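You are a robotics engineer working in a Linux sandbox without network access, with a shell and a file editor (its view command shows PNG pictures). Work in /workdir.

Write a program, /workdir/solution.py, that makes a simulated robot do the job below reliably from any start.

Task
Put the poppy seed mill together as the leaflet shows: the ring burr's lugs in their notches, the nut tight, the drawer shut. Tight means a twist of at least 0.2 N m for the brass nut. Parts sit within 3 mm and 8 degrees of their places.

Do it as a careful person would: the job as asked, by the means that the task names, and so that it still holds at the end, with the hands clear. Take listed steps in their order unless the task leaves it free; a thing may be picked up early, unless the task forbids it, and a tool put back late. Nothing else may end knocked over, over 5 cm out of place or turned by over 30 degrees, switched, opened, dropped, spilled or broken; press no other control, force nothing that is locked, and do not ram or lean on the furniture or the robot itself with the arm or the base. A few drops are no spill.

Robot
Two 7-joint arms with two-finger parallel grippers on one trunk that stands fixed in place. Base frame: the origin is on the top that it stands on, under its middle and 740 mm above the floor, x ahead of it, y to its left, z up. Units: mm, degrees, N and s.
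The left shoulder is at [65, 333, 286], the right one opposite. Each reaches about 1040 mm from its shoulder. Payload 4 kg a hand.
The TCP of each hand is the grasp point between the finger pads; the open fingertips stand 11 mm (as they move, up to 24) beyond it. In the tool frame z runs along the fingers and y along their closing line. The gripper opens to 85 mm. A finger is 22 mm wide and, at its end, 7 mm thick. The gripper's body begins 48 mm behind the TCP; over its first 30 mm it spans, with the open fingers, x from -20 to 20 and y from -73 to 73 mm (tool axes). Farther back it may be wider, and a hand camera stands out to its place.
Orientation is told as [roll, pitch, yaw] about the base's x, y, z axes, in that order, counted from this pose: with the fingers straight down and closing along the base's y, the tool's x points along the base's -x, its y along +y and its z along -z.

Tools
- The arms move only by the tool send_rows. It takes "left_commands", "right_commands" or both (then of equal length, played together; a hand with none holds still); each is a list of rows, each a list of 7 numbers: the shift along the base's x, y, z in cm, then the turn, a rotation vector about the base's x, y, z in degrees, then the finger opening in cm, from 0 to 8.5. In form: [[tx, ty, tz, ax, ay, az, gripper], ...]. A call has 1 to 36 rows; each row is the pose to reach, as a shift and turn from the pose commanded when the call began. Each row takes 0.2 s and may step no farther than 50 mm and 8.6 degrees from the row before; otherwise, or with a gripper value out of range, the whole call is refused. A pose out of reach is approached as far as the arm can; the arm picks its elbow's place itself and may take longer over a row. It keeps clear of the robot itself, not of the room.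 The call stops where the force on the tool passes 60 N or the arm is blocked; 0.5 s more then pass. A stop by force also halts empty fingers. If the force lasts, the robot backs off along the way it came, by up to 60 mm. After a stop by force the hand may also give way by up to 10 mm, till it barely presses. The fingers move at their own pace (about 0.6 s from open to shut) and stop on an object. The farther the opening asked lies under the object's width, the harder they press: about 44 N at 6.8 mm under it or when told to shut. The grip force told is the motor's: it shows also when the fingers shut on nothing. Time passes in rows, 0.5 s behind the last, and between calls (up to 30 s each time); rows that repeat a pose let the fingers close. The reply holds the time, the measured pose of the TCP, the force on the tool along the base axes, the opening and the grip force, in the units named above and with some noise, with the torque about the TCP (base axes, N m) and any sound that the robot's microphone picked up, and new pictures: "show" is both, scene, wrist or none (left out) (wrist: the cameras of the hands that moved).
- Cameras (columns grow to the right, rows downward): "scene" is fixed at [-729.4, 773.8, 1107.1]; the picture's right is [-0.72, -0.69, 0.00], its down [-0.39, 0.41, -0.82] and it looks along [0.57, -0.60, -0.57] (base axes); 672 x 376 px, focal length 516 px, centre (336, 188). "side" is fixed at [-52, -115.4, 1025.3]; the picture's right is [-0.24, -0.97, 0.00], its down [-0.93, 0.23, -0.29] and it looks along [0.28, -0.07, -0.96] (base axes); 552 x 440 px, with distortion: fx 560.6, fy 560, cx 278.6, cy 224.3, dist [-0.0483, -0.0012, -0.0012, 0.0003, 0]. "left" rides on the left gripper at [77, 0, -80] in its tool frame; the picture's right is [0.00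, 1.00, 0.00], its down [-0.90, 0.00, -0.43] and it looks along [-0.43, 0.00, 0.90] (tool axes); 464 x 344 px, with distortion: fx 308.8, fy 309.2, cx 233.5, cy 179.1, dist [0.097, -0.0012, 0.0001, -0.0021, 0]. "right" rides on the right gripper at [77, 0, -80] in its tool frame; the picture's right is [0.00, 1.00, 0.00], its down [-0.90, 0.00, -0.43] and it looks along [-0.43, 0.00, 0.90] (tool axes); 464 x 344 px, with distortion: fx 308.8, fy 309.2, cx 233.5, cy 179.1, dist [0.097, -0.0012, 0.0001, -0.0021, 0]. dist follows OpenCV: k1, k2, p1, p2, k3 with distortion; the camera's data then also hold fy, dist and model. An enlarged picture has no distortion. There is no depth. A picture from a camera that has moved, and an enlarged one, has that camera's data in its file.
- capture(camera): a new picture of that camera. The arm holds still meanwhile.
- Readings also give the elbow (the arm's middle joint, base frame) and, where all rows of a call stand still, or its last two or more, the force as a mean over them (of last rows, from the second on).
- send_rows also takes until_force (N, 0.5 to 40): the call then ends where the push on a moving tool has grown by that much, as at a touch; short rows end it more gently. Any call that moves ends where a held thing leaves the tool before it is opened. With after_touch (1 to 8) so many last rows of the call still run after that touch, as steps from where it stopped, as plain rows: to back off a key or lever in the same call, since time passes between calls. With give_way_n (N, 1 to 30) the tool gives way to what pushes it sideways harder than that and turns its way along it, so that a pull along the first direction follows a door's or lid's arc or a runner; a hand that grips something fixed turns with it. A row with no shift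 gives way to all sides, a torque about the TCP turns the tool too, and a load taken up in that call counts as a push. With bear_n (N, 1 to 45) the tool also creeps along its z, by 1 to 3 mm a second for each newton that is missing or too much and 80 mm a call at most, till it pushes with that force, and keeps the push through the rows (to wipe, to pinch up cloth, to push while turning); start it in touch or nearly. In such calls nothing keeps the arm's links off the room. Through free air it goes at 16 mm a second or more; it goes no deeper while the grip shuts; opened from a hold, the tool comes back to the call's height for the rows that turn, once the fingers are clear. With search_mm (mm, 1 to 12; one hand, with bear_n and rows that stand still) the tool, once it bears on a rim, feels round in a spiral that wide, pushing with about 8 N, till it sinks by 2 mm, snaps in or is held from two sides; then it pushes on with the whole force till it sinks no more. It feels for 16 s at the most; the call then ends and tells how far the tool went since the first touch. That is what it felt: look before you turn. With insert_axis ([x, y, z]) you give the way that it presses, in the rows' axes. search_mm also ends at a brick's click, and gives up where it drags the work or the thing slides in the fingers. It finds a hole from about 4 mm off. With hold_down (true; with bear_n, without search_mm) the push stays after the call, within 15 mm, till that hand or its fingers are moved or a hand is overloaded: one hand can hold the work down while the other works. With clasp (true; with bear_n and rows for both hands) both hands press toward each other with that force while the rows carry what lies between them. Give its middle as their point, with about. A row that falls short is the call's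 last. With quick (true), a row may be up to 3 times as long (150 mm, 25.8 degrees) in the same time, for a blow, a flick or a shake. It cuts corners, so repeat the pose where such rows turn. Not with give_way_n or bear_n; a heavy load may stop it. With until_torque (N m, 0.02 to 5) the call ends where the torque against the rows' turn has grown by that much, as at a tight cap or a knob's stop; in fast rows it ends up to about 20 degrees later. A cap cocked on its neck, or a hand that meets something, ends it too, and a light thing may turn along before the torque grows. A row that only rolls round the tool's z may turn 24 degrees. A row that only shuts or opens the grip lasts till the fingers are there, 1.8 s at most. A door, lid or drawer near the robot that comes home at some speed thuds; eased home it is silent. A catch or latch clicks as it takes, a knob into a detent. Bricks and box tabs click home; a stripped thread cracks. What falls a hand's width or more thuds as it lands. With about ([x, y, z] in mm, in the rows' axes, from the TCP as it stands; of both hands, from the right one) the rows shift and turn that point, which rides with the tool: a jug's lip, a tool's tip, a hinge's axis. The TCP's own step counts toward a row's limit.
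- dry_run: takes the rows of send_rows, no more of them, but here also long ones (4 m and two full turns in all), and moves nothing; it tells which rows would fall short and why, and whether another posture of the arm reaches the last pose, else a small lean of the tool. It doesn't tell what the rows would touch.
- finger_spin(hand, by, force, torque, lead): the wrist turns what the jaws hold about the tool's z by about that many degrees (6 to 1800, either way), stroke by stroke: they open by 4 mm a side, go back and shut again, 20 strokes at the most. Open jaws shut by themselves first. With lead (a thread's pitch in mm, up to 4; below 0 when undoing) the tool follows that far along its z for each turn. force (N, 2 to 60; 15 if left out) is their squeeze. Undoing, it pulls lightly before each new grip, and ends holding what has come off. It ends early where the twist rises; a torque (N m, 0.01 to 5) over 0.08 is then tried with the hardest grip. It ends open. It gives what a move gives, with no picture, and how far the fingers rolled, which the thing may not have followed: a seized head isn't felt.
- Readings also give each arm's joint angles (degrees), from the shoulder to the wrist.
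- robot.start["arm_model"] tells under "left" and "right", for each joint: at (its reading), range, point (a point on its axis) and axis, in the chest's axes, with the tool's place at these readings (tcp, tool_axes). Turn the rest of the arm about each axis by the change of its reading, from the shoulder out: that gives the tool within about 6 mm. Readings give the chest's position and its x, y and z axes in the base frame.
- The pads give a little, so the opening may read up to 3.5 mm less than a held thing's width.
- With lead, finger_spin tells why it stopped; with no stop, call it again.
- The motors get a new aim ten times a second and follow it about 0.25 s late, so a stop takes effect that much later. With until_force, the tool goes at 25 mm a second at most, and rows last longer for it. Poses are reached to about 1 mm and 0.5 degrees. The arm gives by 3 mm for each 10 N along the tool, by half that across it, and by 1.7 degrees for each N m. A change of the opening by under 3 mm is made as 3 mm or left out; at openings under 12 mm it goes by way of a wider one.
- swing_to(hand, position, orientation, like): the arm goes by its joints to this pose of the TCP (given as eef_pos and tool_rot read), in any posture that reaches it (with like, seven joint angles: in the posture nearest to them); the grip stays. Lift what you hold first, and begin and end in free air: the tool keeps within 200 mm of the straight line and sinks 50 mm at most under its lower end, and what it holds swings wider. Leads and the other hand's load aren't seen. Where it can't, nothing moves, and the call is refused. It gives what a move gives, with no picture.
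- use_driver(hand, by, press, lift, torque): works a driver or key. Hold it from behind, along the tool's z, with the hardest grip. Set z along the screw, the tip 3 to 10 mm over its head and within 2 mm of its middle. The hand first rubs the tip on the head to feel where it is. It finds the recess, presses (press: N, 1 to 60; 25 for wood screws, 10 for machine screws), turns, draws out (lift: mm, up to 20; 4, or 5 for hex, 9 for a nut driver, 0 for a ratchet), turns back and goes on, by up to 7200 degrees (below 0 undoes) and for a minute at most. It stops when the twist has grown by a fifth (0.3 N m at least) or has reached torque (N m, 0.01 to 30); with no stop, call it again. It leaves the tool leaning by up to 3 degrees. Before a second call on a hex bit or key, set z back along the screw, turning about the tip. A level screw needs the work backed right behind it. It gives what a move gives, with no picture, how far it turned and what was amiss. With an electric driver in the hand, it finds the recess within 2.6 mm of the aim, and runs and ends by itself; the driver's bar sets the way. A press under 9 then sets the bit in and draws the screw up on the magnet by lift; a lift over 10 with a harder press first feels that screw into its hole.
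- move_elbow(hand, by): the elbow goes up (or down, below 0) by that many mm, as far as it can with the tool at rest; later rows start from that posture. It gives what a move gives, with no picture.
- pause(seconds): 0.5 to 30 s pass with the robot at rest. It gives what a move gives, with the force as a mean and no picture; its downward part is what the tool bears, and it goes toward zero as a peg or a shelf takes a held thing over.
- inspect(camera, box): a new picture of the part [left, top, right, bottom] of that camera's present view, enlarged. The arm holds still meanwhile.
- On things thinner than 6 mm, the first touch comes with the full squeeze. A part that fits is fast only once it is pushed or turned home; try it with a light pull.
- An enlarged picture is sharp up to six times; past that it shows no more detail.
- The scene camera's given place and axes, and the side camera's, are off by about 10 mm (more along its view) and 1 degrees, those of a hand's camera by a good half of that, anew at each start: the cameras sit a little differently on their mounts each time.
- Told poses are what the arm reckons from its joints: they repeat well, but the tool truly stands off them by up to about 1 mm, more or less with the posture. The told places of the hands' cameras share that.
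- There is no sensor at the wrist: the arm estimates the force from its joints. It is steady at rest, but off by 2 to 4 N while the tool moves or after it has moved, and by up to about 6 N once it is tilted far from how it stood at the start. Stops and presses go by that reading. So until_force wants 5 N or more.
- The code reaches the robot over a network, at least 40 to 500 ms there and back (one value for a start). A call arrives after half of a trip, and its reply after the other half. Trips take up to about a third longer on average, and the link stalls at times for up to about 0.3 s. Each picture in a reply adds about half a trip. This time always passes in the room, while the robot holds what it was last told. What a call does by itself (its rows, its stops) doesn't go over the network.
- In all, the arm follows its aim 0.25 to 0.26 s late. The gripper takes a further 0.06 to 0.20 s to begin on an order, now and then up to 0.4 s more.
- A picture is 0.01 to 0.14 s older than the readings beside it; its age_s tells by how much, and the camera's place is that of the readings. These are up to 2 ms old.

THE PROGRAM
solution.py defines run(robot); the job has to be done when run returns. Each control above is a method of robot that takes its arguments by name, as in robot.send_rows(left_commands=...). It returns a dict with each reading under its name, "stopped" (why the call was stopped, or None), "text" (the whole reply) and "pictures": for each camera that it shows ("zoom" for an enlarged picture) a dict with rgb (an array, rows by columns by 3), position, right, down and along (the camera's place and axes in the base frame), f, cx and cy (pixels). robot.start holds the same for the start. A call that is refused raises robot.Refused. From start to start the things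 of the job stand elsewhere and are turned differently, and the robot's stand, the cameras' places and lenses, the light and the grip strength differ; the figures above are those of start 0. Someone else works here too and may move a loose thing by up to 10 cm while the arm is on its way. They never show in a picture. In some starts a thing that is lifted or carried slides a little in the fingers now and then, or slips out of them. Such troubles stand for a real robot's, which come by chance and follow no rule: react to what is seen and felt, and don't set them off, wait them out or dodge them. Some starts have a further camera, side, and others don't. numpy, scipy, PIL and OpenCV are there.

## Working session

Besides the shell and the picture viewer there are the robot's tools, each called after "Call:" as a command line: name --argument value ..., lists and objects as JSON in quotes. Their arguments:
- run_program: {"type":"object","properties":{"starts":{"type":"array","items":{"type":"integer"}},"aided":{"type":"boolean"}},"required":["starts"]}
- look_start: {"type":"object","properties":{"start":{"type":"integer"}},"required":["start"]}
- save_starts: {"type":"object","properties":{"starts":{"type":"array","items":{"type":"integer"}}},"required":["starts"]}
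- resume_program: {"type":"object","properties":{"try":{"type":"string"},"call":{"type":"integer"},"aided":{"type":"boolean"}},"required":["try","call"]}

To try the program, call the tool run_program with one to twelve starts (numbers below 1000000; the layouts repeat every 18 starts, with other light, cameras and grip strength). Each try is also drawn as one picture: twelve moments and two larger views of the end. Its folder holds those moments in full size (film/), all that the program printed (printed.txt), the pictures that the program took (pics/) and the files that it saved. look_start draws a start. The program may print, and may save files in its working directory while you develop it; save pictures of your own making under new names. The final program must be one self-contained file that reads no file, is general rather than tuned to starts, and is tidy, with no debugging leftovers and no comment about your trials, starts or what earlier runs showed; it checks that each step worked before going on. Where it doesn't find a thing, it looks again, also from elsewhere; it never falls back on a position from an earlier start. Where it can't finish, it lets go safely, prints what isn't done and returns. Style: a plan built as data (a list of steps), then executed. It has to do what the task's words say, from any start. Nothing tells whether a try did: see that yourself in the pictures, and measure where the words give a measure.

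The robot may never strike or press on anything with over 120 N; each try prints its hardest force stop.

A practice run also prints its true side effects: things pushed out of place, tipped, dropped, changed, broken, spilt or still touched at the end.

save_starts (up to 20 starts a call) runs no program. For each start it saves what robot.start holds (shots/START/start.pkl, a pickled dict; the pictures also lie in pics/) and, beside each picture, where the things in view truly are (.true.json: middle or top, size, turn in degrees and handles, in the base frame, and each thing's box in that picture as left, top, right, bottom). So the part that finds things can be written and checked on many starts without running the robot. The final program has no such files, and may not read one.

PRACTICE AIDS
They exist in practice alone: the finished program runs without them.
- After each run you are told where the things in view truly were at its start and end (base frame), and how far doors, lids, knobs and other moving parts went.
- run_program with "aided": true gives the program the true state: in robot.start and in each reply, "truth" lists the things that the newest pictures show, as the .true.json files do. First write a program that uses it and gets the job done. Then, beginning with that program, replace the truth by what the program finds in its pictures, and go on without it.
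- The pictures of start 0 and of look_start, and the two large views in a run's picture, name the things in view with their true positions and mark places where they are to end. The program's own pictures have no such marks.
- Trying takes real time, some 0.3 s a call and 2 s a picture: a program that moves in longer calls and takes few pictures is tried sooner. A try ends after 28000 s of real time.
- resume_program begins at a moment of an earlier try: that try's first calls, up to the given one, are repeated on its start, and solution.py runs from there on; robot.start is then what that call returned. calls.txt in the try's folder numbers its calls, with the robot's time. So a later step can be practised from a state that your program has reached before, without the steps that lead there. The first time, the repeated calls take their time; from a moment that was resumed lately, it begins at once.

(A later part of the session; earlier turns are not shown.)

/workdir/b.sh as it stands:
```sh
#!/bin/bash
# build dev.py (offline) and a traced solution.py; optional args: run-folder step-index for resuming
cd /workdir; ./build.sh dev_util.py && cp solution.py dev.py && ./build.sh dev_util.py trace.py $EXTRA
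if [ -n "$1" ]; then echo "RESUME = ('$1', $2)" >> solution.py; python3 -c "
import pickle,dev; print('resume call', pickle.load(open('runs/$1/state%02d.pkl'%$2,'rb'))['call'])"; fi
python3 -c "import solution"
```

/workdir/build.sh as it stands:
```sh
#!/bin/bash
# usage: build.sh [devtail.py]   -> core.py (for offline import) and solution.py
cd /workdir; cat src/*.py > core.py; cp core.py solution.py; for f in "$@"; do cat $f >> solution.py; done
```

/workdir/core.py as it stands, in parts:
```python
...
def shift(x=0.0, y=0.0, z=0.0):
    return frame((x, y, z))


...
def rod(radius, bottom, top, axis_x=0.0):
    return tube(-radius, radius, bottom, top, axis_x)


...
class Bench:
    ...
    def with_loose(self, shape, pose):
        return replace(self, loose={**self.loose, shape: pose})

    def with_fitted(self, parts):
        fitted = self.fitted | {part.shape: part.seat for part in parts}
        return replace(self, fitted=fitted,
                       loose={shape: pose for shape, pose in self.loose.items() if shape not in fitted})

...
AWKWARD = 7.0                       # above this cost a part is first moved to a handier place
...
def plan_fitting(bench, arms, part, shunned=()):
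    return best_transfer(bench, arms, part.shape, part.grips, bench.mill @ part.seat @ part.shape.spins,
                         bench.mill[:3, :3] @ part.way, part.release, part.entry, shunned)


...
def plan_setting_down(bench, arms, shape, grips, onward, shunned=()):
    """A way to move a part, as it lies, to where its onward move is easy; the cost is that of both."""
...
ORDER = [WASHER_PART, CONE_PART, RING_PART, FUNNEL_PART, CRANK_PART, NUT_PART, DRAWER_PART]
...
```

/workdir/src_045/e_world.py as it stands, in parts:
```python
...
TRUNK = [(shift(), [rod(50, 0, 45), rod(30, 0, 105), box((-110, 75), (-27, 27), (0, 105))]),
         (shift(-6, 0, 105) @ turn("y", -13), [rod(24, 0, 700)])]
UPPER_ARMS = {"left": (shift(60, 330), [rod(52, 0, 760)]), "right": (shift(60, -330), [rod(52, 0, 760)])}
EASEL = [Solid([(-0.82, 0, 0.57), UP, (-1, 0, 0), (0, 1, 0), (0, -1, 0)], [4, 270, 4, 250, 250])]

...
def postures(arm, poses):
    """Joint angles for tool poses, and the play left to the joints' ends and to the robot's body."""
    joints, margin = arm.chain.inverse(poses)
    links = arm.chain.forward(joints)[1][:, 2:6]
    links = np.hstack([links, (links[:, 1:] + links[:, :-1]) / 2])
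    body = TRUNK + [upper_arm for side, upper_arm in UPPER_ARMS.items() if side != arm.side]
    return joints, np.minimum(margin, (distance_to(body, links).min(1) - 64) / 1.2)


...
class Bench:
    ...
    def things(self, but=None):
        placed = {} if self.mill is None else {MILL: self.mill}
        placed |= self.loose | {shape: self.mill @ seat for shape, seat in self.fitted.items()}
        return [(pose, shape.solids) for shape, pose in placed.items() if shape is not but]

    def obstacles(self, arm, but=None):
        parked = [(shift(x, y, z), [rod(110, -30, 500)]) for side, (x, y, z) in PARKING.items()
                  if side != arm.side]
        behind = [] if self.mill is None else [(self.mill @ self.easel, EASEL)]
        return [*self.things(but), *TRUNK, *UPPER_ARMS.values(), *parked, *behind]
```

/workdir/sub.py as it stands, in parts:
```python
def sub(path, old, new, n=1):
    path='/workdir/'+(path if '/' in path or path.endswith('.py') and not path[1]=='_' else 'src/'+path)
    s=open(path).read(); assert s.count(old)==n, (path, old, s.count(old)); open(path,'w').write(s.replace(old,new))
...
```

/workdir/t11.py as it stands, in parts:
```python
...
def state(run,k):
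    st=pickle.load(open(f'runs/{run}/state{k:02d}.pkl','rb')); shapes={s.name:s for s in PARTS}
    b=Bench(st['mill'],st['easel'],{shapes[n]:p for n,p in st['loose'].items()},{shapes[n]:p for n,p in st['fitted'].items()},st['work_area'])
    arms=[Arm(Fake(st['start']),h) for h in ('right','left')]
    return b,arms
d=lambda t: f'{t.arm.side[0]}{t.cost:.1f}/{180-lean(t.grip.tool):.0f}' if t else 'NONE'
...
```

```bash
cd /workdir && cat src/h_work.py src/i_plan.py
```

```text
# ------------------------------------------------------------------------------ handling the parts

TOUCH = 8.0                         # the push at which a guarded move stops
EMPTY = 1.5                         # fingers that shut closer than this hold nothing
SEATED, SHUT = 2.5, 2.0             # how near to its seat a part, and the drawer, has to be seen
NUT_GRIP_Z, NUT_WIDTH = CRANK_TOP + 3.5, 26.0
THREAD_TURN = 6 * 360               # from the start of the thread to the nut's seat
STROKE, STROKE_TWIST = 240, 0.35    # a stroke on the nut, and the twist in N m that ends it
PROOF_TWIST = 0.22                  # the measured twist in N m that shows the nut to be tight
PUSH_PATH = [*range(102, 70, -8), *range(70, 6, -4), *np.arange(6, -4.1, -1.25)]


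@dataclass
class Load:
    """A part in the fingers."""
    shape: Shape
    grasped: np.ndarray             # its pose in the tool's frame when it was grasped
    pose: np.ndarray                # the same as last seen
    score: float                    # how well it showed when it was grasped
    width: float
    doubt: float = 4.0              # how far it may reach beyond where it was seen

    @property
    def spheres(self):
        return np.insert(carry(self.pose, self.shape.points), 3, self.doubt, axis=1)


class Job(Lookout):
    """Takes the parts from the table and fits them."""

    def __init__(self, robot):
        super().__init__(robot)
        self.load, self.failed_grasps, self.mishap_at = None, [], TABLE_STATIONS[0]
        self.mishaps = (Setback, robot.Refused, ValueError, cv2.error)

    @property
    def holding(self):
        return self.load is not None and self.arm.width > EMPTY

    def check_grip(self):
        if not self.holding:
            raise Setback(f"the {self.load.shape.name} slipped out of the fingers")

    def feel_to(self, pose, pace=5.0):
        """Move the load toward a pose of the tool until it touches; gives what is left of the way."""
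        self.arm.go(pose, pace, until_force=TOUCH)
        self.check_grip()
        return (pose - self.arm.pose)[:3, 3]

    def bring(self, goal):
        """Carry the load to a pose of the tool, or above it."""
        route = plan_route(self.bench, self.arm, goal, self.load.spheres)
        if route is None:
            self.travel(raised(goal), self.load.spheres)
        else:
            self.arm.follow(route)

    def take(self, shape, transfer, way_out=30 * UP):
        """Grasp a part and draw it clear of where it stands, on the table or on the mill."""
        arm, grip, on_table = transfer.arm, transfer.grip, shape in self.bench.loose
        self.use(arm)
        arm.grip(grip.opening)
        self.failed_grasps.append(transfer.source @ transfer.spin @ grip.tool)
        self.travel(self.failed_grasps[-1] @ shift(z=-HOVER))
        pose = (self.sight(shape) if on_table else transfer.source) @ transfer.spin
        tool = pose @ grip.tool
        self.bench.loose.pop(shape, None)
        arm.settle(tool @ shift(z=-42))
        arm.go(tool, 5, until_force=TOUCH)
        if np.linalg.norm((tool - arm.pose)[:3, 3]) > 3.5:
            arm.go(tool @ shift(z=-HOVER))
            raise Setback(f"the fingers did not get round the {shape.name}")
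        arm.grip(0)
        if not max(grip.width - 4, EMPTY) < arm.width < grip.width + 3.5:
            self.let_go(grip.opening)
            raise Setback(f"the fingers shut on something else than the {shape.name}")
        pose, score = follow_push(arm.look(shape.centre(pose), shape.size + 10), shape, pose,
                                  arm.pads[:3, 3], self.bench.things(), play=grip.play)
        self.load = Load(shape, invert(arm.pose) @ pose, invert(arm.pose) @ pose, score, arm.width)
        arm.move(way_out, pace=6)
        try:
            self.check_grip()
            self.sight_load()
        except Setback:
            if on_table and self.holding:
                self.put_down(pose)
            raise
        self.failed_grasps.pop()

    def sight_load(self):
        """Measure the part in the fingers. One view cannot tell a long slide well enough."""
        arm, load = self.arm, self.load
        grasped, pads = arm.pose @ load.grasped, arm.pads
        view = arm.look(load.shape.centre(grasped), load.shape.size + 12)
        pose, score = follow_slide(view, load.shape, grasped, pads, self.bench.things())
        slide = np.linalg.norm((pose @ invert(grasped) @ pads - pads)[:3, 3])
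        if slide > LEAST_SLIDE or arm.width < load.width - 2.5 or score < min(0.45, 0.7 * load.score):
            load.doubt = 0.7 * load.shape.size
            raise Setback(f"the {load.shape.name} has slid in the fingers")
        load.pose = invert(arm.pose) @ pose

    def let_go(self, opening):
        self.load = None
        self.arm.grip(max(opening, 14))
        self.arm.reach(self.arm.pose @ shift(z=-35))

    def put_down(self, goal):
        """Lower the load on to the table, to a pose right below it; it is to be looked for anew."""
        self.feel_to(moved(goal @ invert(self.load.pose), -4 * UP))
        self.let_go(self.load.width + 10)

    def set_down(self, goals):
        """Stand the load on the table, at the handiest of the goal poses."""
        load, tools = self.load, goals @ invert(self.load.pose)
        costs, _ = path_costs(self.bench, self.arm, load.shape, place_paths(tools, -UP, 0, 45),
                              load.width + 10, 14)
        self.bring(moved(tools[costs.argmin()], 45 * UP))
        self.put_down(goals[costs.argmin()])

    def relocate(self, shape, transfer):
        self.take(shape, transfer)
        self.set_down(transfer.goal[None])
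        self.find_again(shape, shape.centre(transfer.goal)[:2])

    def ease(self, shape, grips, onward):
        """Move a part elsewhere if `onward`, which plans its next move from a pose, finds it awkward."""
        direct = onward(self.bench.loose[shape])
        if not direct or direct.cost > AWKWARD:
            transfer = plan_setting_down(self.bench, self.ready_arms, shape, grips, onward, self.failed_grasps)
            if transfer and (not direct or transfer.cost < direct.cost - 1):
                self.relocate(shape, transfer)

    def make_handy(self, part, earlier=()):
        """See that a part stands upright, and where it is easy to fit once the earlier ones are in."""
        shape, bench = part.shape, self.bench

        def righting(pose):
            return plan_righting(bench.with_loose(shape, pose), self.ready_arms, part, self.failed_grasps)

        def fitting(pose):
            later = bench.with_fitted(earlier).with_loose(shape, pose)
            return plan_fitting(later, self.ready_arms, part, self.failed_grasps)

        if shape not in bench.loose:
            self.find_again(shape, self.mishap_at)
        if lean(bench.loose[shape]) > TIPPED:
            self.ease(shape, part.side_grips, righting)
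            transfer = righting(bench.loose[shape])
            if not transfer:
                raise DeadEnd(f"there is no room to stand the {shape.name} up")
            self.relocate(shape, transfer)
            if lean(bench.loose[shape]) > TIPPED:
                raise Setback(f"the {shape.name} has not stood up")
        self.ease(shape, part.grips, fitting)

    def insert(self, part, seat):
        """Bring the load to where it is let go; `seat` is its pose in the mill's frame."""
        arm, load, mill = self.arm, self.load, self.bench.mill
        way = mill[:3, :3] @ part.way

        def tool(back, trial=part.trials[0]):
            return moved(mill @ seat @ shift(*trial[:3]) @ turn("z", trial[3]) @ invert(load.pose), -way * back)

        def sight():
            self.sight_load()
            view = arm.look(carry(mill, np.array([part.focus]))[0], 75)
            return self.sight_mill(view, [(arm.pose @ load.pose, load.shape.solids)])

        self.bring(tool(part.entry + 10))
        self.sight_load()
        self.feel_to(tool(part.entry))
        try:
            arm.settle(tool(part.entry))
            for trial in part.trials:
                self.feel_to(tool(part.mouth, trial))
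                mill = sight()
                arm.settle(tool(part.mouth, trial))
                press = 3.0 if part.release == part.rest else 0.0
                if self.feel_to(tool(part.release - press, trial), 3) @ way - press < (2.5 if press else 1.3):
                    return
            raise Setback(f"the {load.shape.name} does not go in")
        except Setback:
            if self.holding:
                arm.move(way * ((tool(part.entry) - arm.pose)[:3, 3] @ way), pace=8)
            raise

    def check_seat(self, part):
        """Note a part as fitted if it is on its seat; gives its pose if it is stuck short of that."""
        back, pose = self.sight_on_mill(part) or (np.inf, None)
        if back > part.rest + SEATED:
            return pose
        self.bench.fitted[part.shape] = part.seat
        return None

    def fit(self, part):
        shape, bench = part.shape, self.bench
        stuck = None if shape in bench.loose or shape in bench.fitted else self.check_seat(part)
        if shape in bench.fitted:
            return
        if stuck is None:
            if part.beneath:
                bench.fitted.pop(part.beneath.shape, None)
                self.fit(part.beneath)
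            self.make_handy(part)
        transfer = plan_fitting(bench if stuck is None else bench.with_loose(shape, stuck),
                                self.ready_arms, part, self.failed_grasps)
        if not transfer:
            bench.loose.pop(shape, None)
            raise Setback(f"there is no room to grasp the {shape.name}")
        seat, way = invert(bench.mill) @ transfer.goal, bench.mill[:3, :3] @ part.way
        if stuck is None:
            self.take(shape, transfer)
        else:
            self.take(shape, transfer, -way * (part.entry - (transfer.goal - stuck)[:3, 3] @ way))
        self.insert(part, seat)
        self.let_go(self.load.width + 9)
        self.check_seat(part)
        if shape not in bench.fitted:
            raise Setback(f"the {shape.name} is not on its seat")

    def check_home(self, part, tolerance):
        """Tell whether a fitted part is all the way home; it is fitted anew if it is not there at all."""
        found = self.sight_on_mill(part)
        if not found:
            del self.bench.fitted[part.shape]
        return found is not None and found[0] < tolerance

    def straddle_nut(self, stroke):
        """Bring the open fingers round the nut, with the wrist wound back for a stroke."""
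        choices = []
        for arm in self.ready_arms:
            tools = (self.mill_for[arm.side] @ shift(z=NUT_GRIP_Z + fingertips(NUT_WIDTH))
                     @ NUT.spins @ FINGERS_DOWN)
            joints, margins = postures(arm, tools)
            best = np.abs(joints[:, 6] * arm.chain.roll_sense + stroke / 2).argmin()
            choices.append((min(margins[best], 30), arm, tools[best]))
        _, arm, tool = max(choices, key=lambda item: item[0])
        self.use(arm)
        self.travel(raised(tool))
        if abs(arm.width - NUT_WIDTH - 10) > 3:
            arm.grip(NUT_WIDTH + 10)
        arm.go(tool, 5, until_force=TOUCH)
        if arm.pose[2, 3] > tool[2, 3] + 4:
            raise Setback("the fingers did not get round the nut")
        arm.settle(tool)
        return arm

    def turn_nut(self):
        """Give the nut one stroke; tells whether a rising twist ended it."""
        arm = self.straddle_nut(STROKE)
        arm.grip(0)
        if arm.width < NUT_WIDTH - 5:
            del self.bench.fitted[NUT]
            self.let_go(NUT_WIDTH + 10)
            raise Setback("the nut is not on the thread")
        stopped = arm.send(np.outer(np.linspace(0, 1, 31)[1:], [0, 0, 0, 0, 0, -STROKE]), until_torque=STROKE_TWIST)
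        arm.grip(NUT_WIDTH + 10)
        return bool(stopped)

    def twist_nut(self, degrees, twist):
        """Turn the nut a little; tells whether it stood the twist."""
        arm = self.straddle_nut(degrees)
        reply = arm.read(self.robot.finger_spin(hand=arm.side, by=degrees, force=30, torque=twist, lead=0.01))
        return "torque" in (reply["stopped"] or "")

    def tighten(self, part):
        """Run the nut down until it stands the proof, and nip it up beyond that."""
        self.fit(part)
        tight = any((self.turn_nut() or turned >= THREAD_TURN) and self.twist_nut(120, PROOF_TWIST)
                    for turned in range(STROKE, 2 * THREAD_TURN, STROKE))
        if tight:
            self.twist_nut(30, STROKE_TWIST)
        if not (self.check_home(part, SEATED) and tight):
            raise Setback("the nut is not tight")

    def shut(self, part):
        """Push the drawer home by its knob. The fingers rise with it as it rights itself on the sill."""
        self.fit(part)
        plan = plan_pushing(self.bench, self.ready_arms, part)
        if not plan:
            raise DeadEnd("there is no room to push the drawer")
        arm, tool = plan
        self.use(arm)
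        way, home = self.bench.mill[:3, :3] @ part.way, self.bench.mill @ tool
        path = np.array([moved(home, -way * back - UP * knob_sag(back)) for back in PUSH_PATH])
        arm.grip(0)
        self.travel(moved(path[0], 50 * UP))
        arm.go(path[0], 5, until_force=TOUCH)
        arm.send(np.c_[(path - arm.pose)[:, :3, 3], np.zeros((len(path), 3))], until_force=1.5 * TOUCH)
        arm.move(-15 * way)
        self.let_go(0)
        arm.grip(WIDE_OPEN)
        if not self.check_home(part, SHUT):
            raise Setback("the drawer is not shut")

    def recover(self):
        """Put down what is held, and get the hand clear."""
        arm = self.arm
        if self.holding:
            with suppress(*self.mishaps):
                self.set_down(standing_places(self.bench, self.ready_arms, self.load.shape))
            self.mishap_at = arm.pose[:2, 3]
        if self.holding:
            arm.move((20 - arm.pose[2, 3]) * UP, pace=8, until_force=TOUCH)
            self.let_go(self.load.width + 10)
        self.load = None
        arm.go(raised(arm.pose))
        arm.grip(WIDE_OPEN)

    def carry_out(self, step):
        """Do a step, trying again after a setback; tells whether it got done."""
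        for _ in range(step.tries):
            try:
                step.action(self, *step.arguments)
                return True
            except self.mishaps as mishap:
                print(f"{step.what}: {mishap}")
                if self.arm:
                    self.mishap_at = self.arm.pose[:2, 3]
                    with suppress(*self.mishaps):
                        self.recover()
                if isinstance(mishap, DeadEnd):
                    break
        return False


# -------------------------------------------------------------------------------------- the plan

SHAFT_TRIALS = [(0, 0, 0, 0), (0, 0, 0, 0), (0, 0, 0, 2), (0, 0, 0, -2), (1, 0, 0, 0), (-1, 0, 0, 0),
                (0, 1, 0, 0), (0, -1, 0, 0), (0, 0, 0, 4), (0, 0, 0, -4)]
DRAWER_TRIALS = [(0, aside, up, 0) for aside, up in
                 ((0, 1.5), (0, 3), (0, 0), (1.2, 1.5), (-1.2, 1.5), (1.2, 3.5), (-1.2, 3.5), (0, -1.5))]


def on_shaft(shape, z, yaw, grips, close_fit, release, rest=0.0, **mishaps):
    """A part that goes down the shaft to the height z; its close fit begins at `close_fit`."""
    return Part(shape, shift(z=z) @ turn("z", yaw), grips, SHAFT_TIP + 10 - z, close_fit + 4 - z, release, rest,
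                SHAFT_TRIALS, landmark=shape.middle, focus=(0, 0, 85), **mishaps)


WASHER_PART = on_shaft(WASHER, DECK, 0, round_pinches(23, 1.5), SHOULDER, 29,
                       side_grips=wheel_pinches(WASHER, 23, 4, 8), stances=wheel_stances(11.5))
CONE_PART = on_shaft(CONE, DECK + 8, 0, round_pinches(38, 1.5), SHOULDER, 22,
                     side_grips=wheel_pinches(CONE, 38, 4.5, 26), stances=wheel_stances(19.2))
RING_PART = on_shaft(RING, DECK, 90, pinches(57, 26, range(0, 180, 15)), HOUSING_TOP, 6)
FUNNEL_PART = on_shaft(FUNNEL, DECK + 24, 0, wall_pinches((0, 20, -20)), DECK + 36, 0,
                       side_grips=wall_pinches((20, -20, 35, -35)),
                       askew=[turn("z", yaw) @ shift(9, 0, 5) @ turn("y", 17.5) for yaw in range(0, 360, 10)])
CRANK_PART = on_shaft(CRANK, SHOULDER, -90, crank_pinches(), HEX_TOP, 0,
                      side_grips=fallen_crank_pinches(), stances=crank_stances(), beneath=FUNNEL_PART)
NUT_PART = on_shaft(NUT, CRANK_TOP, 0, round_pinches(NUT_WIDTH, 2), SHAFT_TIP, 6, 6,
                    side_grips=wheel_pinches(NUT, NUT_WIDTH, 7, 14), stances=wheel_stances(13))
DRAWER_PART = Part(DRAWER, shift(OPENING_X, 0, SILL), pinches(59, 14, (0, 180), 24) + plate_pinches(),
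                   entry=DRAWER_LENGTH + 14, mouth=DRAWER_LENGTH + 7, release=64, rest=DRAWER_LENGTH,
                   trials=DRAWER_TRIALS, landmark=(-35, 0, 30), focus=(OPENING_X, 0, 40),
                   way=(1, 0, 0), askew=(turn("y", -3.5), turn("y", -7)))
ORDER = [WASHER_PART, CONE_PART, RING_PART, FUNNEL_PART, CRANK_PART, NUT_PART, DRAWER_PART]


@dataclass
class Step:
    what: str
    action: Callable
    arguments: tuple = ()
    tries: int = 12


PLAN = [
    Step("find the mill", Job.find_mill, tries=2),
    Step("calibrate the hand cameras", Job.calibrate_cameras, tries=2),
    Step("find the parts", Job.survey, tries=2),
    Step("make sure the crank can be got at later", Job.make_handy, (CRANK_PART, ORDER[:4])),
    Step("make sure the nut can be got at later", Job.make_handy, (NUT_PART, ORDER[:5])),
    Step("put the thrust washer on the shaft", Job.fit, (WASHER_PART,)),
    Step("put the cone burr on the shaft", Job.fit, (CONE_PART,)),
    Step("set the ring burr's lugs in their notches", Job.fit, (RING_PART,)),
    Step("set the funnel on the ring burr", Job.fit, (FUNNEL_PART,)),
    Step("put the crank on the shaft's hexagon", Job.fit, (CRANK_PART,)),
    Step("put the nut on the thread", Job.fit, (NUT_PART,)),
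    Step("screw the nut tight", Job.tighten, (NUT_PART,), tries=4),
    Step("put the drawer in its opening", Job.fit, (DRAWER_PART,)),
    Step("push the drawer shut", Job.shut, (DRAWER_PART,), tries=6),
]


def run(robot):
    job = Job(robot)
    for index, step in enumerate(PLAN):
        if not job.carry_out(step):
            print("Not done: " + "; ".join(undone.what for undone in PLAN[index:]) + ".")
            break
    else:
        print("The mill is put together.")
    if job.arm:
        with suppress(*job.mishaps):
            job.park(job.arm)
```

```bash
cd /workdir && cat t28.py t11.py t36.py t37.py x5.py; ls runs | tail -30
```

```text
from t11 import *
import glob
for run in sorted(glob.glob('runs/044*')+glob.glob('runs/041*'),key=lambda r:int(r[-3:])%18):
    run=run[5:]
    if run[:3]=='044' and int(run[-3:])>413: continue
    b,arms=state(run,3)
    def fitting(pose): return plan_fitting(b.with_fitted(ORDER[:4]).with_loose(CRANK,pose),arms,CRANK_PART)
    t=fitting(b.loose[CRANK]); m=(not t or t.cost>AWKWARD) and plan_setting_down(b,arms,CRANK,CRANK_PART.grips,fitting)
    print(int(run[-3:])%18,d(t),t and (t.grip.width,round(t.grip.tool[0,0])),m and d(m))
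from dev import *
import sys
class Fake:
    def __init__(s,st): s.start=st
def state(run,k):
    st=pickle.load(open(f'runs/{run}/state{k:02d}.pkl','rb')); shapes={s.name:s for s in PARTS}
    b=Bench(st['mill'],st['easel'],{shapes[n]:p for n,p in st['loose'].items()},{shapes[n]:p for n,p in st['fitted'].items()},st['work_area'])
    arms=[Arm(Fake(st['start']),h) for h in ('right','left')]
    return b,arms
d=lambda t: f'{t.arm.side[0]}{t.cost:.1f}/{180-lean(t.grip.tool):.0f}' if t else 'NONE'
if __name__=='__main__':
    b,arms=state(sys.argv[1],4)
    for s,p in b.loose.items(): print(s.name,pv(p))
    print(pv(b.mill),pv(b.easel))
    print('now',d(plan_fitting(b,arms,NUT_PART)))
    print('later',d(plan_fitting(b.with_fitted(ORDER[:5]),arms,NUT_PART)))
    def fitting(pose): return plan_fitting(b.with_fitted(ORDER[:5]).with_loose(NUT,pose),arms,NUT_PART)
    print('move',d(plan_setting_down(b,arms,NUT,NUT_PART.grips,fitting)))
from t11 import *
from fits import vw
run='049_start432'
b,arms=state(run,9); R,L=arms
for a in arms:
    t=plan_fitting(b,[a],CRANK_PART); print(d(t))
t=plan_fitting(b,[L,R],CRANK_PART)
goal=t.source@t.spin@t.grip.tool@shift(z=-HOVER)
start=pickle.load(open(f'runs/{run}/v046_l.pkl','rb'))['tool']
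j0=L.chain.inverse(start[None])[0][0]; j1,m=L.chain.inverse(raised(goal)[None]); j1=j1[0]
print(pv(start),pv(goal)); print(j0.round(),j1.round(),m, L.chain.limits)
jr=R.chain.inverse((shift(*PARKING['right'])@turn('z',180)@FINGERS_DOWN)[None])[0]
pr=R.chain.forward(jr)[1][0]; print(pr.round())
for j in np.linspace(j0,j1,7):
    T,p,_=L.chain.forward(j[None]); print(T[0,:3,3].round(),p[0,2:].round().tolist(),postures(L,T)[1].round(), clearance(b.obstacles(L),T,hand_spheres(24)).round(),clearance([UPPER_ARMS['right']],T,hand_spheres(24)).round())
ok=pickle.load(open(f'runs/{run}/v052_l.pkl','rb'))['tool']; ok=raised(ok)
j=L.chain.inverse(ok[None])[0]; T,p,_=L.chain.forward(j); print('ok',j.round(),T[0,:3,3].round(),p[0,2:].round().tolist(),postures(L,T)[1].round(),clearance([UPPER_ARMS['right']],T,hand_spheres(24)).round())
from t11 import *
import glob
out=[]
for run in sorted(glob.glob('runs/04[1489]_*')+glob.glob('runs/03[014]_*')):
    try: b,arms=state(run[5:],0)
    except Exception as e: continue
    A={a.side[0]:a for a in arms}
    for side in 'lr':
        F=sorted(glob.glob(run+f'/v*_{side}.pkl'))
        if not F: continue
        D=[pickle.load(open(f,'rb')) for f in F]
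        T=raised(np.array([x['tool'] for x in D])); a=A[side]
        other=[u for s,u in UPPER_ARMS.items() if s!=a.side]
        c=np.array([clearance(other,t[None],hand_spheres(min(x['width'],85)))[0] for t,x in zip(T,D)])
        ct=np.array([clearance(TRUNK,t[None],hand_spheres(min(x['width'],85)))[0] for t,x in zip(T,D)])
        j,_=a.chain.inverse(T); links=a.chain.forward(j)[1][:,2:6]; links=np.hstack([links,(links[:,1:]+links[:,:-1])/2])
        l=distance_to(other,links).min(1); lt=distance_to(TRUNK,links).min(1)
        for f,*v in zip(F,c,l,ct,lt): out.append((f[5:-4],*np.round(v)))
for k in (1,2,3,4):
    print(k,[(o[0],*map(int,o[1:])) for o in sorted(out,key=lambda o:o[k])[:12:2]])

import pickle
def run(robot):
    st = pickle.load(open('/workdir/runs/049_start432/state09.pkl','rb'))
    class R:
        start=st['start']; Refused=robot.Refused
        def __getattr__(s,n): return getattr(robot,n)
    L=Arm(R(),'left'); L.read(robot.pause(seconds=.5)); home=L.joints.copy()
    print(robot.start['right_joint angles'], robot.start['right_elbow'])
    for x,y,z,yaw in [(185,-328,240,-69.7),(195,-328,240,-69.7),(205,-328,240,-69.7),(185,-315,240,-69.7),(185,-328,200,-69.7),(185,-328,240,-40),(185,-328,240,-100),(185,-328,240,110.3),(175,-300,240,-69.7)]:
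        T=shift(x,y,z)@turn('z',yaw)@turn('x',180)
        j,m=L.chain.inverse(T[None])
        links=L.chain.forward(j)[1][:,2:6]; links=np.hstack([links,(links[:,1:]+links[:,:-1])/2])
        info=(x,y,z,yaw,clearance([UPPER_ARMS['right']],T[None],hand_spheres(24)).round(),distance_to([UPPER_ARMS['right']],links).min().round())
        try:
            L.swing(j[0]); print(info,'ok'); L.swing(home)
        except robot.Refused as e:
            spin=Rotation.from_matrix(T[:3,:3]@L.pose[:3,:3].T).as_rotvec(degrees=True)
            print(info,'REFUSED',e, robot.dry_run(left_commands=[[*((T-L.pose)[:3,3]/10),*spin,2.4]])['text'][:400])
044_start418
044_start424
045_start418
046_start418
047_start418
048_start419
048_start420
048_start421
048_start422
048_start423
048_start425
048_start426
048_start427
048_start428
048_start429
048_start430
048_start442
049_start431
049_start432
049_start433
049_start434
049_start435
049_start436
049_start437
049_start438
049_start439
049_start440
049_start441
049_start443
050_start432
```

```bash
cd /workdir && cp -r src src_049 && cat > t38.py <<'E'
from t11 import *
import glob
runs=sorted(glob.glob('runs/049*')+glob.glob('runs/048*'),key=lambda r:int(r[-3:])%18)
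seen=set()
for run in runs:
    run=run[5:]; L=int(run[-3:])%18
    if L in seen: continue
    seen.add(L)
    b,arms=state(run,3); out=[]
    for k,part in enumerate(ORDER):
        def fitting(pose): return plan_fitting(b.with_fitted(ORDER[:k]).with_loose(part.shape,pose),arms,part)
        t=fitting(b.loose[part.shape]); m=(not t or t.cost>AWKWARD) and plan_setting_down(b,arms,part.shape,part.grips,fitting)
        out.append(d(t)+(('>'+d(m)) if m is not False else ''))
    print(L,*out,flush=True)
E
./b.sh && time python3 t38.py > o1.txt; cat o1.txt
```

```text
0 l1.6/12>NONE l1.0/0>NONE l1.1/12>NONE r0.0/29>NONE l4.1/0>NONE l0.5/0>NONE r3.5/25>NONE
1 l2.6/12>NONE r0.9/12>NONE l1.4/12>NONE r0.0/29>NONE l0.6/0>NONE r5.6/25>NONE l1.4/12>NONE
2 l0.6/0>NONE l0.5/0>NONE l1.4/12>NONE r0.0/29>NONE r0.6/0>NONE r0.1/0>NONE l1.6/12>NONE
3 l3.3/25>NONE r0.9/0>NONE r0.7/12>NONE r0.0/29>NONE l1.3/0>NONE l1.1/12>NONE l2.0/12>NONE
4 l0.5/0>NONE l0.5/0>NONE l1.2/12>NONE r0.0/29>NONE l0.9/0>NONE l1.2/12>NONE l2.9/12>NONE
5 l0.6/0>NONE l1.2/12>NONE l1.4/12>NONE r0.0/29>NONE r0.1/0>NONE NONE>r5.8/0 l2.7/0>NONE
6 r2.8/12>NONE r0.9/12>NONE r1.1/12>NONE r0.0/29>NONE l4.6/25>NONE l9.7/25>l11.9/25 r9.2/35>r10.7/35
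7 l0.5/0>NONE l0.5/0>NONE r1.1/12>NONE r0.0/29>NONE l0.5/0>NONE l0.5/0>NONE l1.8/12>NONE
8 r0.8/0>NONE l0.5/0>NONE l1.7/12>NONE r0.1/29>NONE r0.2/0>NONE l1.1/12>NONE l1.6/12>NONE
9 l1.2/12>NONE l1.1/12>NONE r0.7/12>NONE r0.4/29>NONE l1.2/0>NONE l1.1/0>NONE l2.6/12>NONE
10 l1.2/12>NONE l1.1/12>NONE r1.2/12>NONE r0.1/29>NONE r14.3/25>l14.6/25 l1.2/12>NONE l1.4/12>NONE
11 r2.4/12>NONE r1.5/12>NONE r0.8/12>NONE r0.0/29>NONE r1.3/12>NONE r3.4/12>NONE NONE>l4.6/0
12 l0.5/0>NONE l0.5/0>NONE r1.0/12>NONE r0.0/29>NONE l0.9/0>NONE r0.0/0>NONE l2.0/12>NONE
13 r2.3/6>NONE r1.2/0>NONE r1.0/12>NONE r0.0/29>NONE l1.8/12>NONE r0.0/0>NONE l2.9/0>NONE
14 r0.0/0>NONE r0.7/12>NONE l1.2/12>NONE r0.0/29>NONE l1.8/0>NONE l0.5/0>NONE l2.6/12>NONE
15 r0.0/0>NONE l1.2/12>NONE r0.8/12>NONE r0.0/29>NONE l1.2/0>NONE l0.9/0>NONE l2.7/0>NONE
16 r2.3/0>NONE l0.5/0>NONE l1.3/12>NONE r0.0/29>NONE l5.4/12>NONE r1.0/0>NONE l1.5/12>NONE
17 l0.5/0>NONE l0.5/0>NONE l1.3/12>NONE r0.0/29>NONE l3.7/12>NONE l1.1/12>NONE r3.5/25>NONE
real	2m12.764s
user	2m12.300s
sys	0m0.592s
```

```bash
cd /workdir && python3 - <<'E'
from sub import sub,cut
sub('e_world.py','''UPPER_ARMS = {"left": (shift(60, 330), [rod(52, 0, 760)]), "right": (shift(60, -330), [rod(52, 0, 760)])}
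''','''SHOULDERS = {"left": shift(60, 330), "right": shift(60, -330)}
UPPER_ARM, BERTH = [rod(52, 0, 760)], [rod(70, 0, 760)]     # the robot gives its other arm a wide berth
''')
sub('e_world.py','''    body = TRUNK + [upper_arm for side, upper_arm in UPPER_ARMS.items() if side != arm.side]
''','''    body = TRUNK + [(shoulder, UPPER_ARM) for side, shoulder in SHOULDERS.items() if side != arm.side]
''')
sub('e_world.py','''        behind = [] if self.mill is None else [(self.mill @ self.easel, EASEL)]
        return [*self.things(but), *TRUNK, *UPPER_ARMS.values(), *parked, *behind]
''','''        upper_arms = [(shoulder, UPPER_ARM if side == arm.side else BERTH) for side, shoulder in SHOULDERS.items()]
        behind = [] if self.mill is None else [(self.mill @ self.easel, EASEL)]
        return [*self.things(but), *TRUNK, *upper_arms, *parked, *behind]
''')
E
sed -i 's/if m is not False else/if m is None or m else/' t38.py; grep -n UPPER_ARMS src/*.py trace.py dev_util.py; ./b.sh && time python3 t38.py > o2.txt; sed 's/>NONE//g' o1.txt | diff - o2.txt
```

```text
1c1
< 0 l1.6/12 l1.0/0 l1.1/12 r0.0/29 l4.1/0 l0.5/0 r3.5/25
---
> 0 l1.6/12 l1.0/0 l1.1/12 r0.0/29 l10.3/25>l11.0/25 l0.5/0 r3.5/25
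4,6c4,6
< 3 l3.3/25 r0.9/0 r0.7/12 r0.0/29 l1.3/0 l1.1/12 l2.0/12
< 4 l0.5/0 l0.5/0 l1.2/12 r0.0/29 l0.9/0 l1.2/12 l2.9/12
< 5 l0.6/0 l1.2/12 l1.4/12 r0.0/29 r0.1/0 NONE>r5.8/0 l2.7/0
---
> 3 l6.1/35 r0.9/0 r0.7/12 r0.0/29 l1.3/0 l1.1/12 l2.0/12
> 4 l0.5/0 l0.5/0 l1.2/12 r0.0/29 l0.9/0 l1.6/12 l2.9/12
> 5 l0.6/0 l1.2/12 l3.4/25 r0.0/29 r0.1/0 NONE>r5.8/0 l2.7/0
9,12c9,12
< 8 r0.8/0 l0.5/0 l1.7/12 r0.1/29 r0.2/0 l1.1/12 l1.6/12
< 9 l1.2/12 l1.1/12 r0.7/12 r0.4/29 l1.2/0 l1.1/0 l2.6/12
< 10 l1.2/12 l1.1/12 r1.2/12 r0.1/29 r14.3/25>l14.6/25 l1.2/12 l1.4/12
< 11 r2.4/12 r1.5/12 r0.8/12 r0.0/29 r1.3/12 r3.4/12 NONE>l4.6/0
---
> 8 r0.8/0 l0.5/0 l3.4/25 r0.1/29 r0.2/0 l1.1/12 l1.6/12
> 9 l1.2/12 l3.3/25 r0.7/12 r0.4/29 l1.2/0 l1.1/0 l2.6/12
> 10 l1.2/12 l1.1/12 r1.2/12 r0.1/29 r14.3/25>l14.6/25 l3.3/25 l1.4/12
> 11 r2.4/12 r1.5/12 r0.8/12 r0.0/29 r1.3/12 r3.4/12 NONE>l5.1/0
16c16
< 15 r0.0/0 l1.2/12 r0.8/12 r0.0/29 l1.2/0 l0.9/0 l2.7/0
---
> 15 r0.0/0 l1.2/12 r0.8/12 r0.0/29 l1.5/0 l0.9/0 l2.7/0
real	2m43.996s
user	2m43.588s
sys	0m0.548s
```

```bash
cd /workdir && cp src_049/*.py src/ && ./b.sh; ls runs/048_start427 | grep -v '^v0' | head -40; tail -40 runs/048_start427/printed.txt | cut -c1-220
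```

```text
calls.txt
film
film.png
fits.pkl
log.txt
pics
printed.txt
solution.py
state00.pkl
state01.pkl
state02.pkl
state03.pkl
state04.pkl
state05.pkl
state06.pkl
state07.pkl
state08.pkl
state09.pkl
state10.pkl
v100_r.pkl
#61 t213 put the thrust washer on the shaft: the left arm was stopped: stopped in row 13 (left hand): the held thing left the tool; the commanded pose is now the measured one
#218 t493 set the ring burr's lugs in their notches: the ring burr does not go in
#250 t571 set the ring burr's lugs in their notches: the ring burr has slid in the fingers
#385 t894 put the nut on the thread: the right arm was stopped: stopped in row 7 (right hand): the held thing left the tool; the commanded pose is now the measured one
#426 t1017 put the nut on the thread: there is no room to stand the brass nut up
#428 t1051 Not done: put the nut on the thread; screw the nut tight; put the drawer in its opening; push the drawer shut.
```

```bash
cd /workdir && cat trace.py; grep -h -i -E "slipped|slid" runs/04[1489]_*/printed.txt | sed -E 's/^[^a-z]*//' | sort | uniq -c | sort -rn | head -30
```

```text
# ---- dev tracing (never part of the final program)
import itertools, time as _time, traceback
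_log = []
def LOG(*a):
    _log.append(' '.join(str(x) for x in a)); open('log.txt', 'w').write('\n'.join(_log) + '\n')
class Tap:
    def __init__(s, robot):
        s._r = robot; s.start = robot.start; s.Refused = robot.Refused; s.last = robot.start; s.n = 0; s.truth = {}
    def __getattr__(s, name):
        def call(**kw):
            rep = getattr(s._r, name)(**kw); s.n += 1
            t = rep.get('truth')
            for x in (t['things'] if isinstance(t, dict) else t or []): s.truth[x['name']] = x
            if 'time_s' in rep and 'left_eef_pos' in rep:
                s.last = rep
                ex = [l for l in rep['text'].split('\n') if not l.split(':')[0].startswith(('left_', 'right_', 'chest', 'time', 'truth')) and 'joints allow' not in l]
                if ex: LOG('    #%d' % s.n, name, ' | '.join(ex).replace('; the commanded pose now lies on the row\'s line, as far along as the tool got', '')[:300])
            return rep
        return call
G = {}
def _wrap(owner, name, after=None, before=None):
    f = owner[name] if isinstance(owner, dict) else getattr(owner, name)
    def g(*a, **k):
        b = before(*a, **k) if before else None
        r = f(*a, **k)
        if after: after(r, b, *a, **k)
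        return r
    if isinstance(owner, dict): owner[name] = g
    else: setattr(owner, name, g)
def rel(a, b): return np.round(pv(invert(a) @ b), 1).tolist()
def at(): return '#%d t%.0f' % (G['tap'].n, G['tap'].last['time_s'])
_n = itertools.count()
def _kept(v, b, arm, *a, **k):
    v.tag = '%03d_%s' % (next(_n), arm.side[0]); G['view'] = v.tag
    ok, jpg = cv2.imencode('.png', np.clip(v.rgb, 0, 255).astype(np.uint8))
    pickle.dump(dict(png=jpg, focal=v.focal, centre=v.centre, told=v.told, error=v.camera.error.copy(), cal=v.camera.calibrated, tool=v.fingers[0][0], width=arm.width, call=G['tap'].n), open('v' + v.tag + '.pkl', 'wb'))
def _pack(others):
    names = {id(s.solids): s.name for s in PARTS + [MILL]}
    return [(p, names[id(s)]) for p, s in others if id(s) in names]
_calls = []
def _record(fn, view, shape, args, others, result):
    _calls.append(dict(fn=fn, view=view.tag, shape=shape.name, args=args, others=_pack(others), result=result)); pickle.dump(_calls, open('fits.pkl', 'wb'))
def install():
    g = globals()
    _wrap(Arm, 'look', _kept); _wrap(Arm, 'look_round', _kept)
    def det(r, b, view, shape, others=(), **k):
        _record('detect', view, shape, (), others, r)
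        LOG('  detect', view.tag, shape.name, r and (np.round(pv(r[0]), 1)[[0, 1, 2, 5]].tolist(), round(float(r[1]), 2)))
    _wrap(g, 'detect', det)
    _wrap(g, 'calibrate', lambda r, b, s, *a: LOG('calibrate', len(s), pv(r[0]), s[0][0].camera.error, round(r[1], 3)))
    _wrap(g, 'leaflet_foot', lambda r, b, *a: LOG('easel', r is not None and pv(r)))
    def fs(r, b, view, shape, pose, pads, others):
        _record('follow_slide', view, shape, (pose, pads), others, r)
        LOG('  slide', view.tag, shape.name, np.round(pv(invert(pads) @ r[0] @ invert(pose) @ pads), 1).tolist(), round(float(r[1]), 2), 'w', G['job'].arm.width)
    _wrap(g, 'follow_slide', fs)
    def fa(r, b, view, shape, poses, others):
        _record('find_along', view, shape, (poses,), others, r)
        LOG('  along', view.tag, shape.name, np.round(pv(invert(G['job'].bench.mill) @ r[0]), 1).tolist(), round(float(r[1]), 2))
    _wrap(g, 'find_along', fa)
    _wrap(Job, 'sight_mill', lambda r, b, job, view, *a: LOG('  mill', view.tag, rel(job.bench.mill, r)))
    _wrap(Job, 'take', lambda r, b, job, shape, t, *a: LOG('  taken', at(), 'w', job.arm.width, G['tap'].last[job.arm.side + '_finger_force'], 'in hand', rel(invert(t.grip.tool), job.load.pose)),
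          lambda job, shape, t, *a: LOG('take', at(), shape.name, t.arm.side, 'cost %.1f lean %.0f' % (t.cost, 180 - lean(t.grip.tool))))
    def ft(r, b, job, pose, *a):
        LOG('  feel', at(), 'left', r.round(1).tolist(), 'part', np.round(pv(invert(job.bench.mill) @ job.arm.pose @ job.load.pose), 1).tolist(), 'F', job.arm.force.tolist())
    _wrap(Job, 'feel_to', ft)
    _wrap(Job, 'turn_nut', lambda r, b, job: LOG('  roll', at(), r, 'J', job.arm.joints[[2, 6]].tolist()))
    def fp(r, b, view, shape, pose, pivot, others, reach=4, play=15):
        if reach == 4 and not G.get("tip"):
            _record('follow_push', view, shape, (pose, pivot), others, r)
            LOG('  push', view.tag, shape.name, np.round(pv(invert(pose) @ r[0]), 1)[[0, 1, 5]].tolist(), round(float(r[1]), 2))
    _wrap(g, 'follow_push', fp)
    def dt(r, b, view, shape, others):
        if shape.rests:
            _record('detect_tipped', view, shape, (), others, r)
            LOG('  tipped', view.tag, shape.name, r and (np.round(pv(r[0]), 1).tolist(), round(float(r[1]), 2)))
    _wrap(g, "detect_tipped", lambda *a: (G.pop("tip"), dt(*a)), lambda *a: G.update(tip=1))
    _wrap(Job, 'set_down', lambda r, b, job, goals: LOG('set down', at(), len(goals)))
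    def step_start(job, step):
        G['job'] = job; LOG('==', at(), step.what, 'cpu %.0f' % _time.process_time())
        b = job.bench; name = lambda d: {s.name: p for s, p in d.items()}
        pickle.dump(dict(call=G['tap'].n, mill=b.mill, easel=b.easel, loose=name(b.loose), fitted=name(b.fitted), work_area=b.work_area, mill_for=job.mill_for, arm=job.arm and job.arm.side,
                         cams={h: (a.camera.error, a.camera.calibrated, a.opening) for h, a in job.arms.items()}, start=G['start']), open('state%02d.pkl' % PLAN0.index(step), 'wb'))
    _wrap(Job, 'carry_out', None, step_start)
    g['print'] = lambda *a: (LOG('!!', at(), *a), __import__('builtins').print(at(), *a))
PLAN0 = list(PLAN)
_run = run
RESUME = None
import warnings; warnings.simplefilter("ignore")
def run(robot):
    tap = G['tap'] = Tap(robot); install()
    if RESUME:
        st = pickle.load(open('/workdir/runs/%s/state%02d.pkl' % RESUME, 'rb')); tap.start = st['start']; tap.n = st['call']
        init = Job.__init__; shapes = {s.name: s for s in PARTS}
        def restore(job, rb):
            init(job, rb); now = rb.pause(seconds=.5); b = job.bench
            b.mill, b.easel, b.work_area, job.mill_for = st['mill'], st['easel'], st['work_area'], st['mill_for']
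            b.loose = {shapes[n]: p for n, p in st['loose'].items()}; b.fitted = {shapes[n]: p for n, p in st['fitted'].items()}
            for h, a in job.arms.items(): a.read(now); a.camera.error, a.camera.calibrated, a.opening = st['cams'][h]
            job.arm = job.arms[st['arm']]
        Job.__init__ = restore; del PLAN[:RESUME[1]]
    s = tap.start
    G['start'] = {**{k: v for k, v in s.items() if k not in ('pictures', 'truth')}, 'pictures': {h: {**s['pictures'][h], 'rgb': np.zeros(s['pictures'][h]['rgb'].shape, np.uint8)} for h in ('left', 'right')}}
    try: _run(tap)
    except Exception: LOG(traceback.format_exc()); raise
    LOG('end', at(), 'cpu %.0f' % _time.process_time())
      1 t993 put the crank on the shaft's hexagon: the crank slipped out of the fingers
      1 t906 put the crank on the shaft's hexagon: the crank slipped out of the fingers
      1 t882 put the crank on the shaft's hexagon: the crank has slid in the fingers
      1 t859 set the funnel on the ring burr: the brass funnel has slid in the fingers
      1 t852 put the drawer in its opening: the seed drawer has slid in the fingers
      1 t845 put the crank on the shaft's hexagon: the crank has slid in the fingers
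      1 t840 set the funnel on the ring burr: the brass funnel has slid in the fingers
      1 t802 set the funnel on the ring burr: the brass funnel has slid in the fingers
      1 t749 set the funnel on the ring burr: the brass funnel has slid in the fingers
      1 t748 put the crank on the shaft's hexagon: the crank has slid in the fingers
      1 t649 put the crank on the shaft's hexagon: the crank has slid in the fingers
      1 t639 set the ring burr's lugs in their notches: the ring burr has slid in the fingers
      1 t611 put the nut on the thread: the brass nut has slid in the fingers
      1 t599 put the crank on the shaft's hexagon: the crank has slid in the fingers
      1 t571 set the ring burr's lugs in their notches: the ring burr has slid in the fingers
      1 t519 put the nut on the thread: the brass nut slipped out of the fingers
      1 t508 set the ring burr's lugs in their notches: the ring burr slipped out of the fingers
      1 t501 set the funnel on the ring burr: the brass funnel has slid in the fingers
      1 t496 set the funnel on the ring burr: the brass funnel has slid in the fingers
      1 t485 put the crank on the shaft's hexagon: the crank has slid in the fingers
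      1 t455 set the funnel on the ring burr: the brass funnel has slid in the fingers
      1 t440 put the crank on the shaft's hexagon: the crank has slid in the fingers
      1 t422 put the crank on the shaft's hexagon: the crank slipped out of the fingers
      1 t391 set the ring burr's lugs in their notches: the ring burr has slid in the fingers
      1 t389 set the ring burr's lugs in their notches: the ring burr slipped out of the fingers
      1 t365 set the ring burr's lugs in their notches: the ring burr slipped out of the fingers
      1 t288 put the cone burr on the shaft: the cone burr slipped out of the fingers
      1 t255 put the cone burr on the shaft: the cone burr has slid in the fingers
      1 t1344 put the crank on the shaft's hexagon: the crank has slid in the fingers
      1 t1305 put the crank on the shaft's hexagon: the crank has slid in the fingers
```

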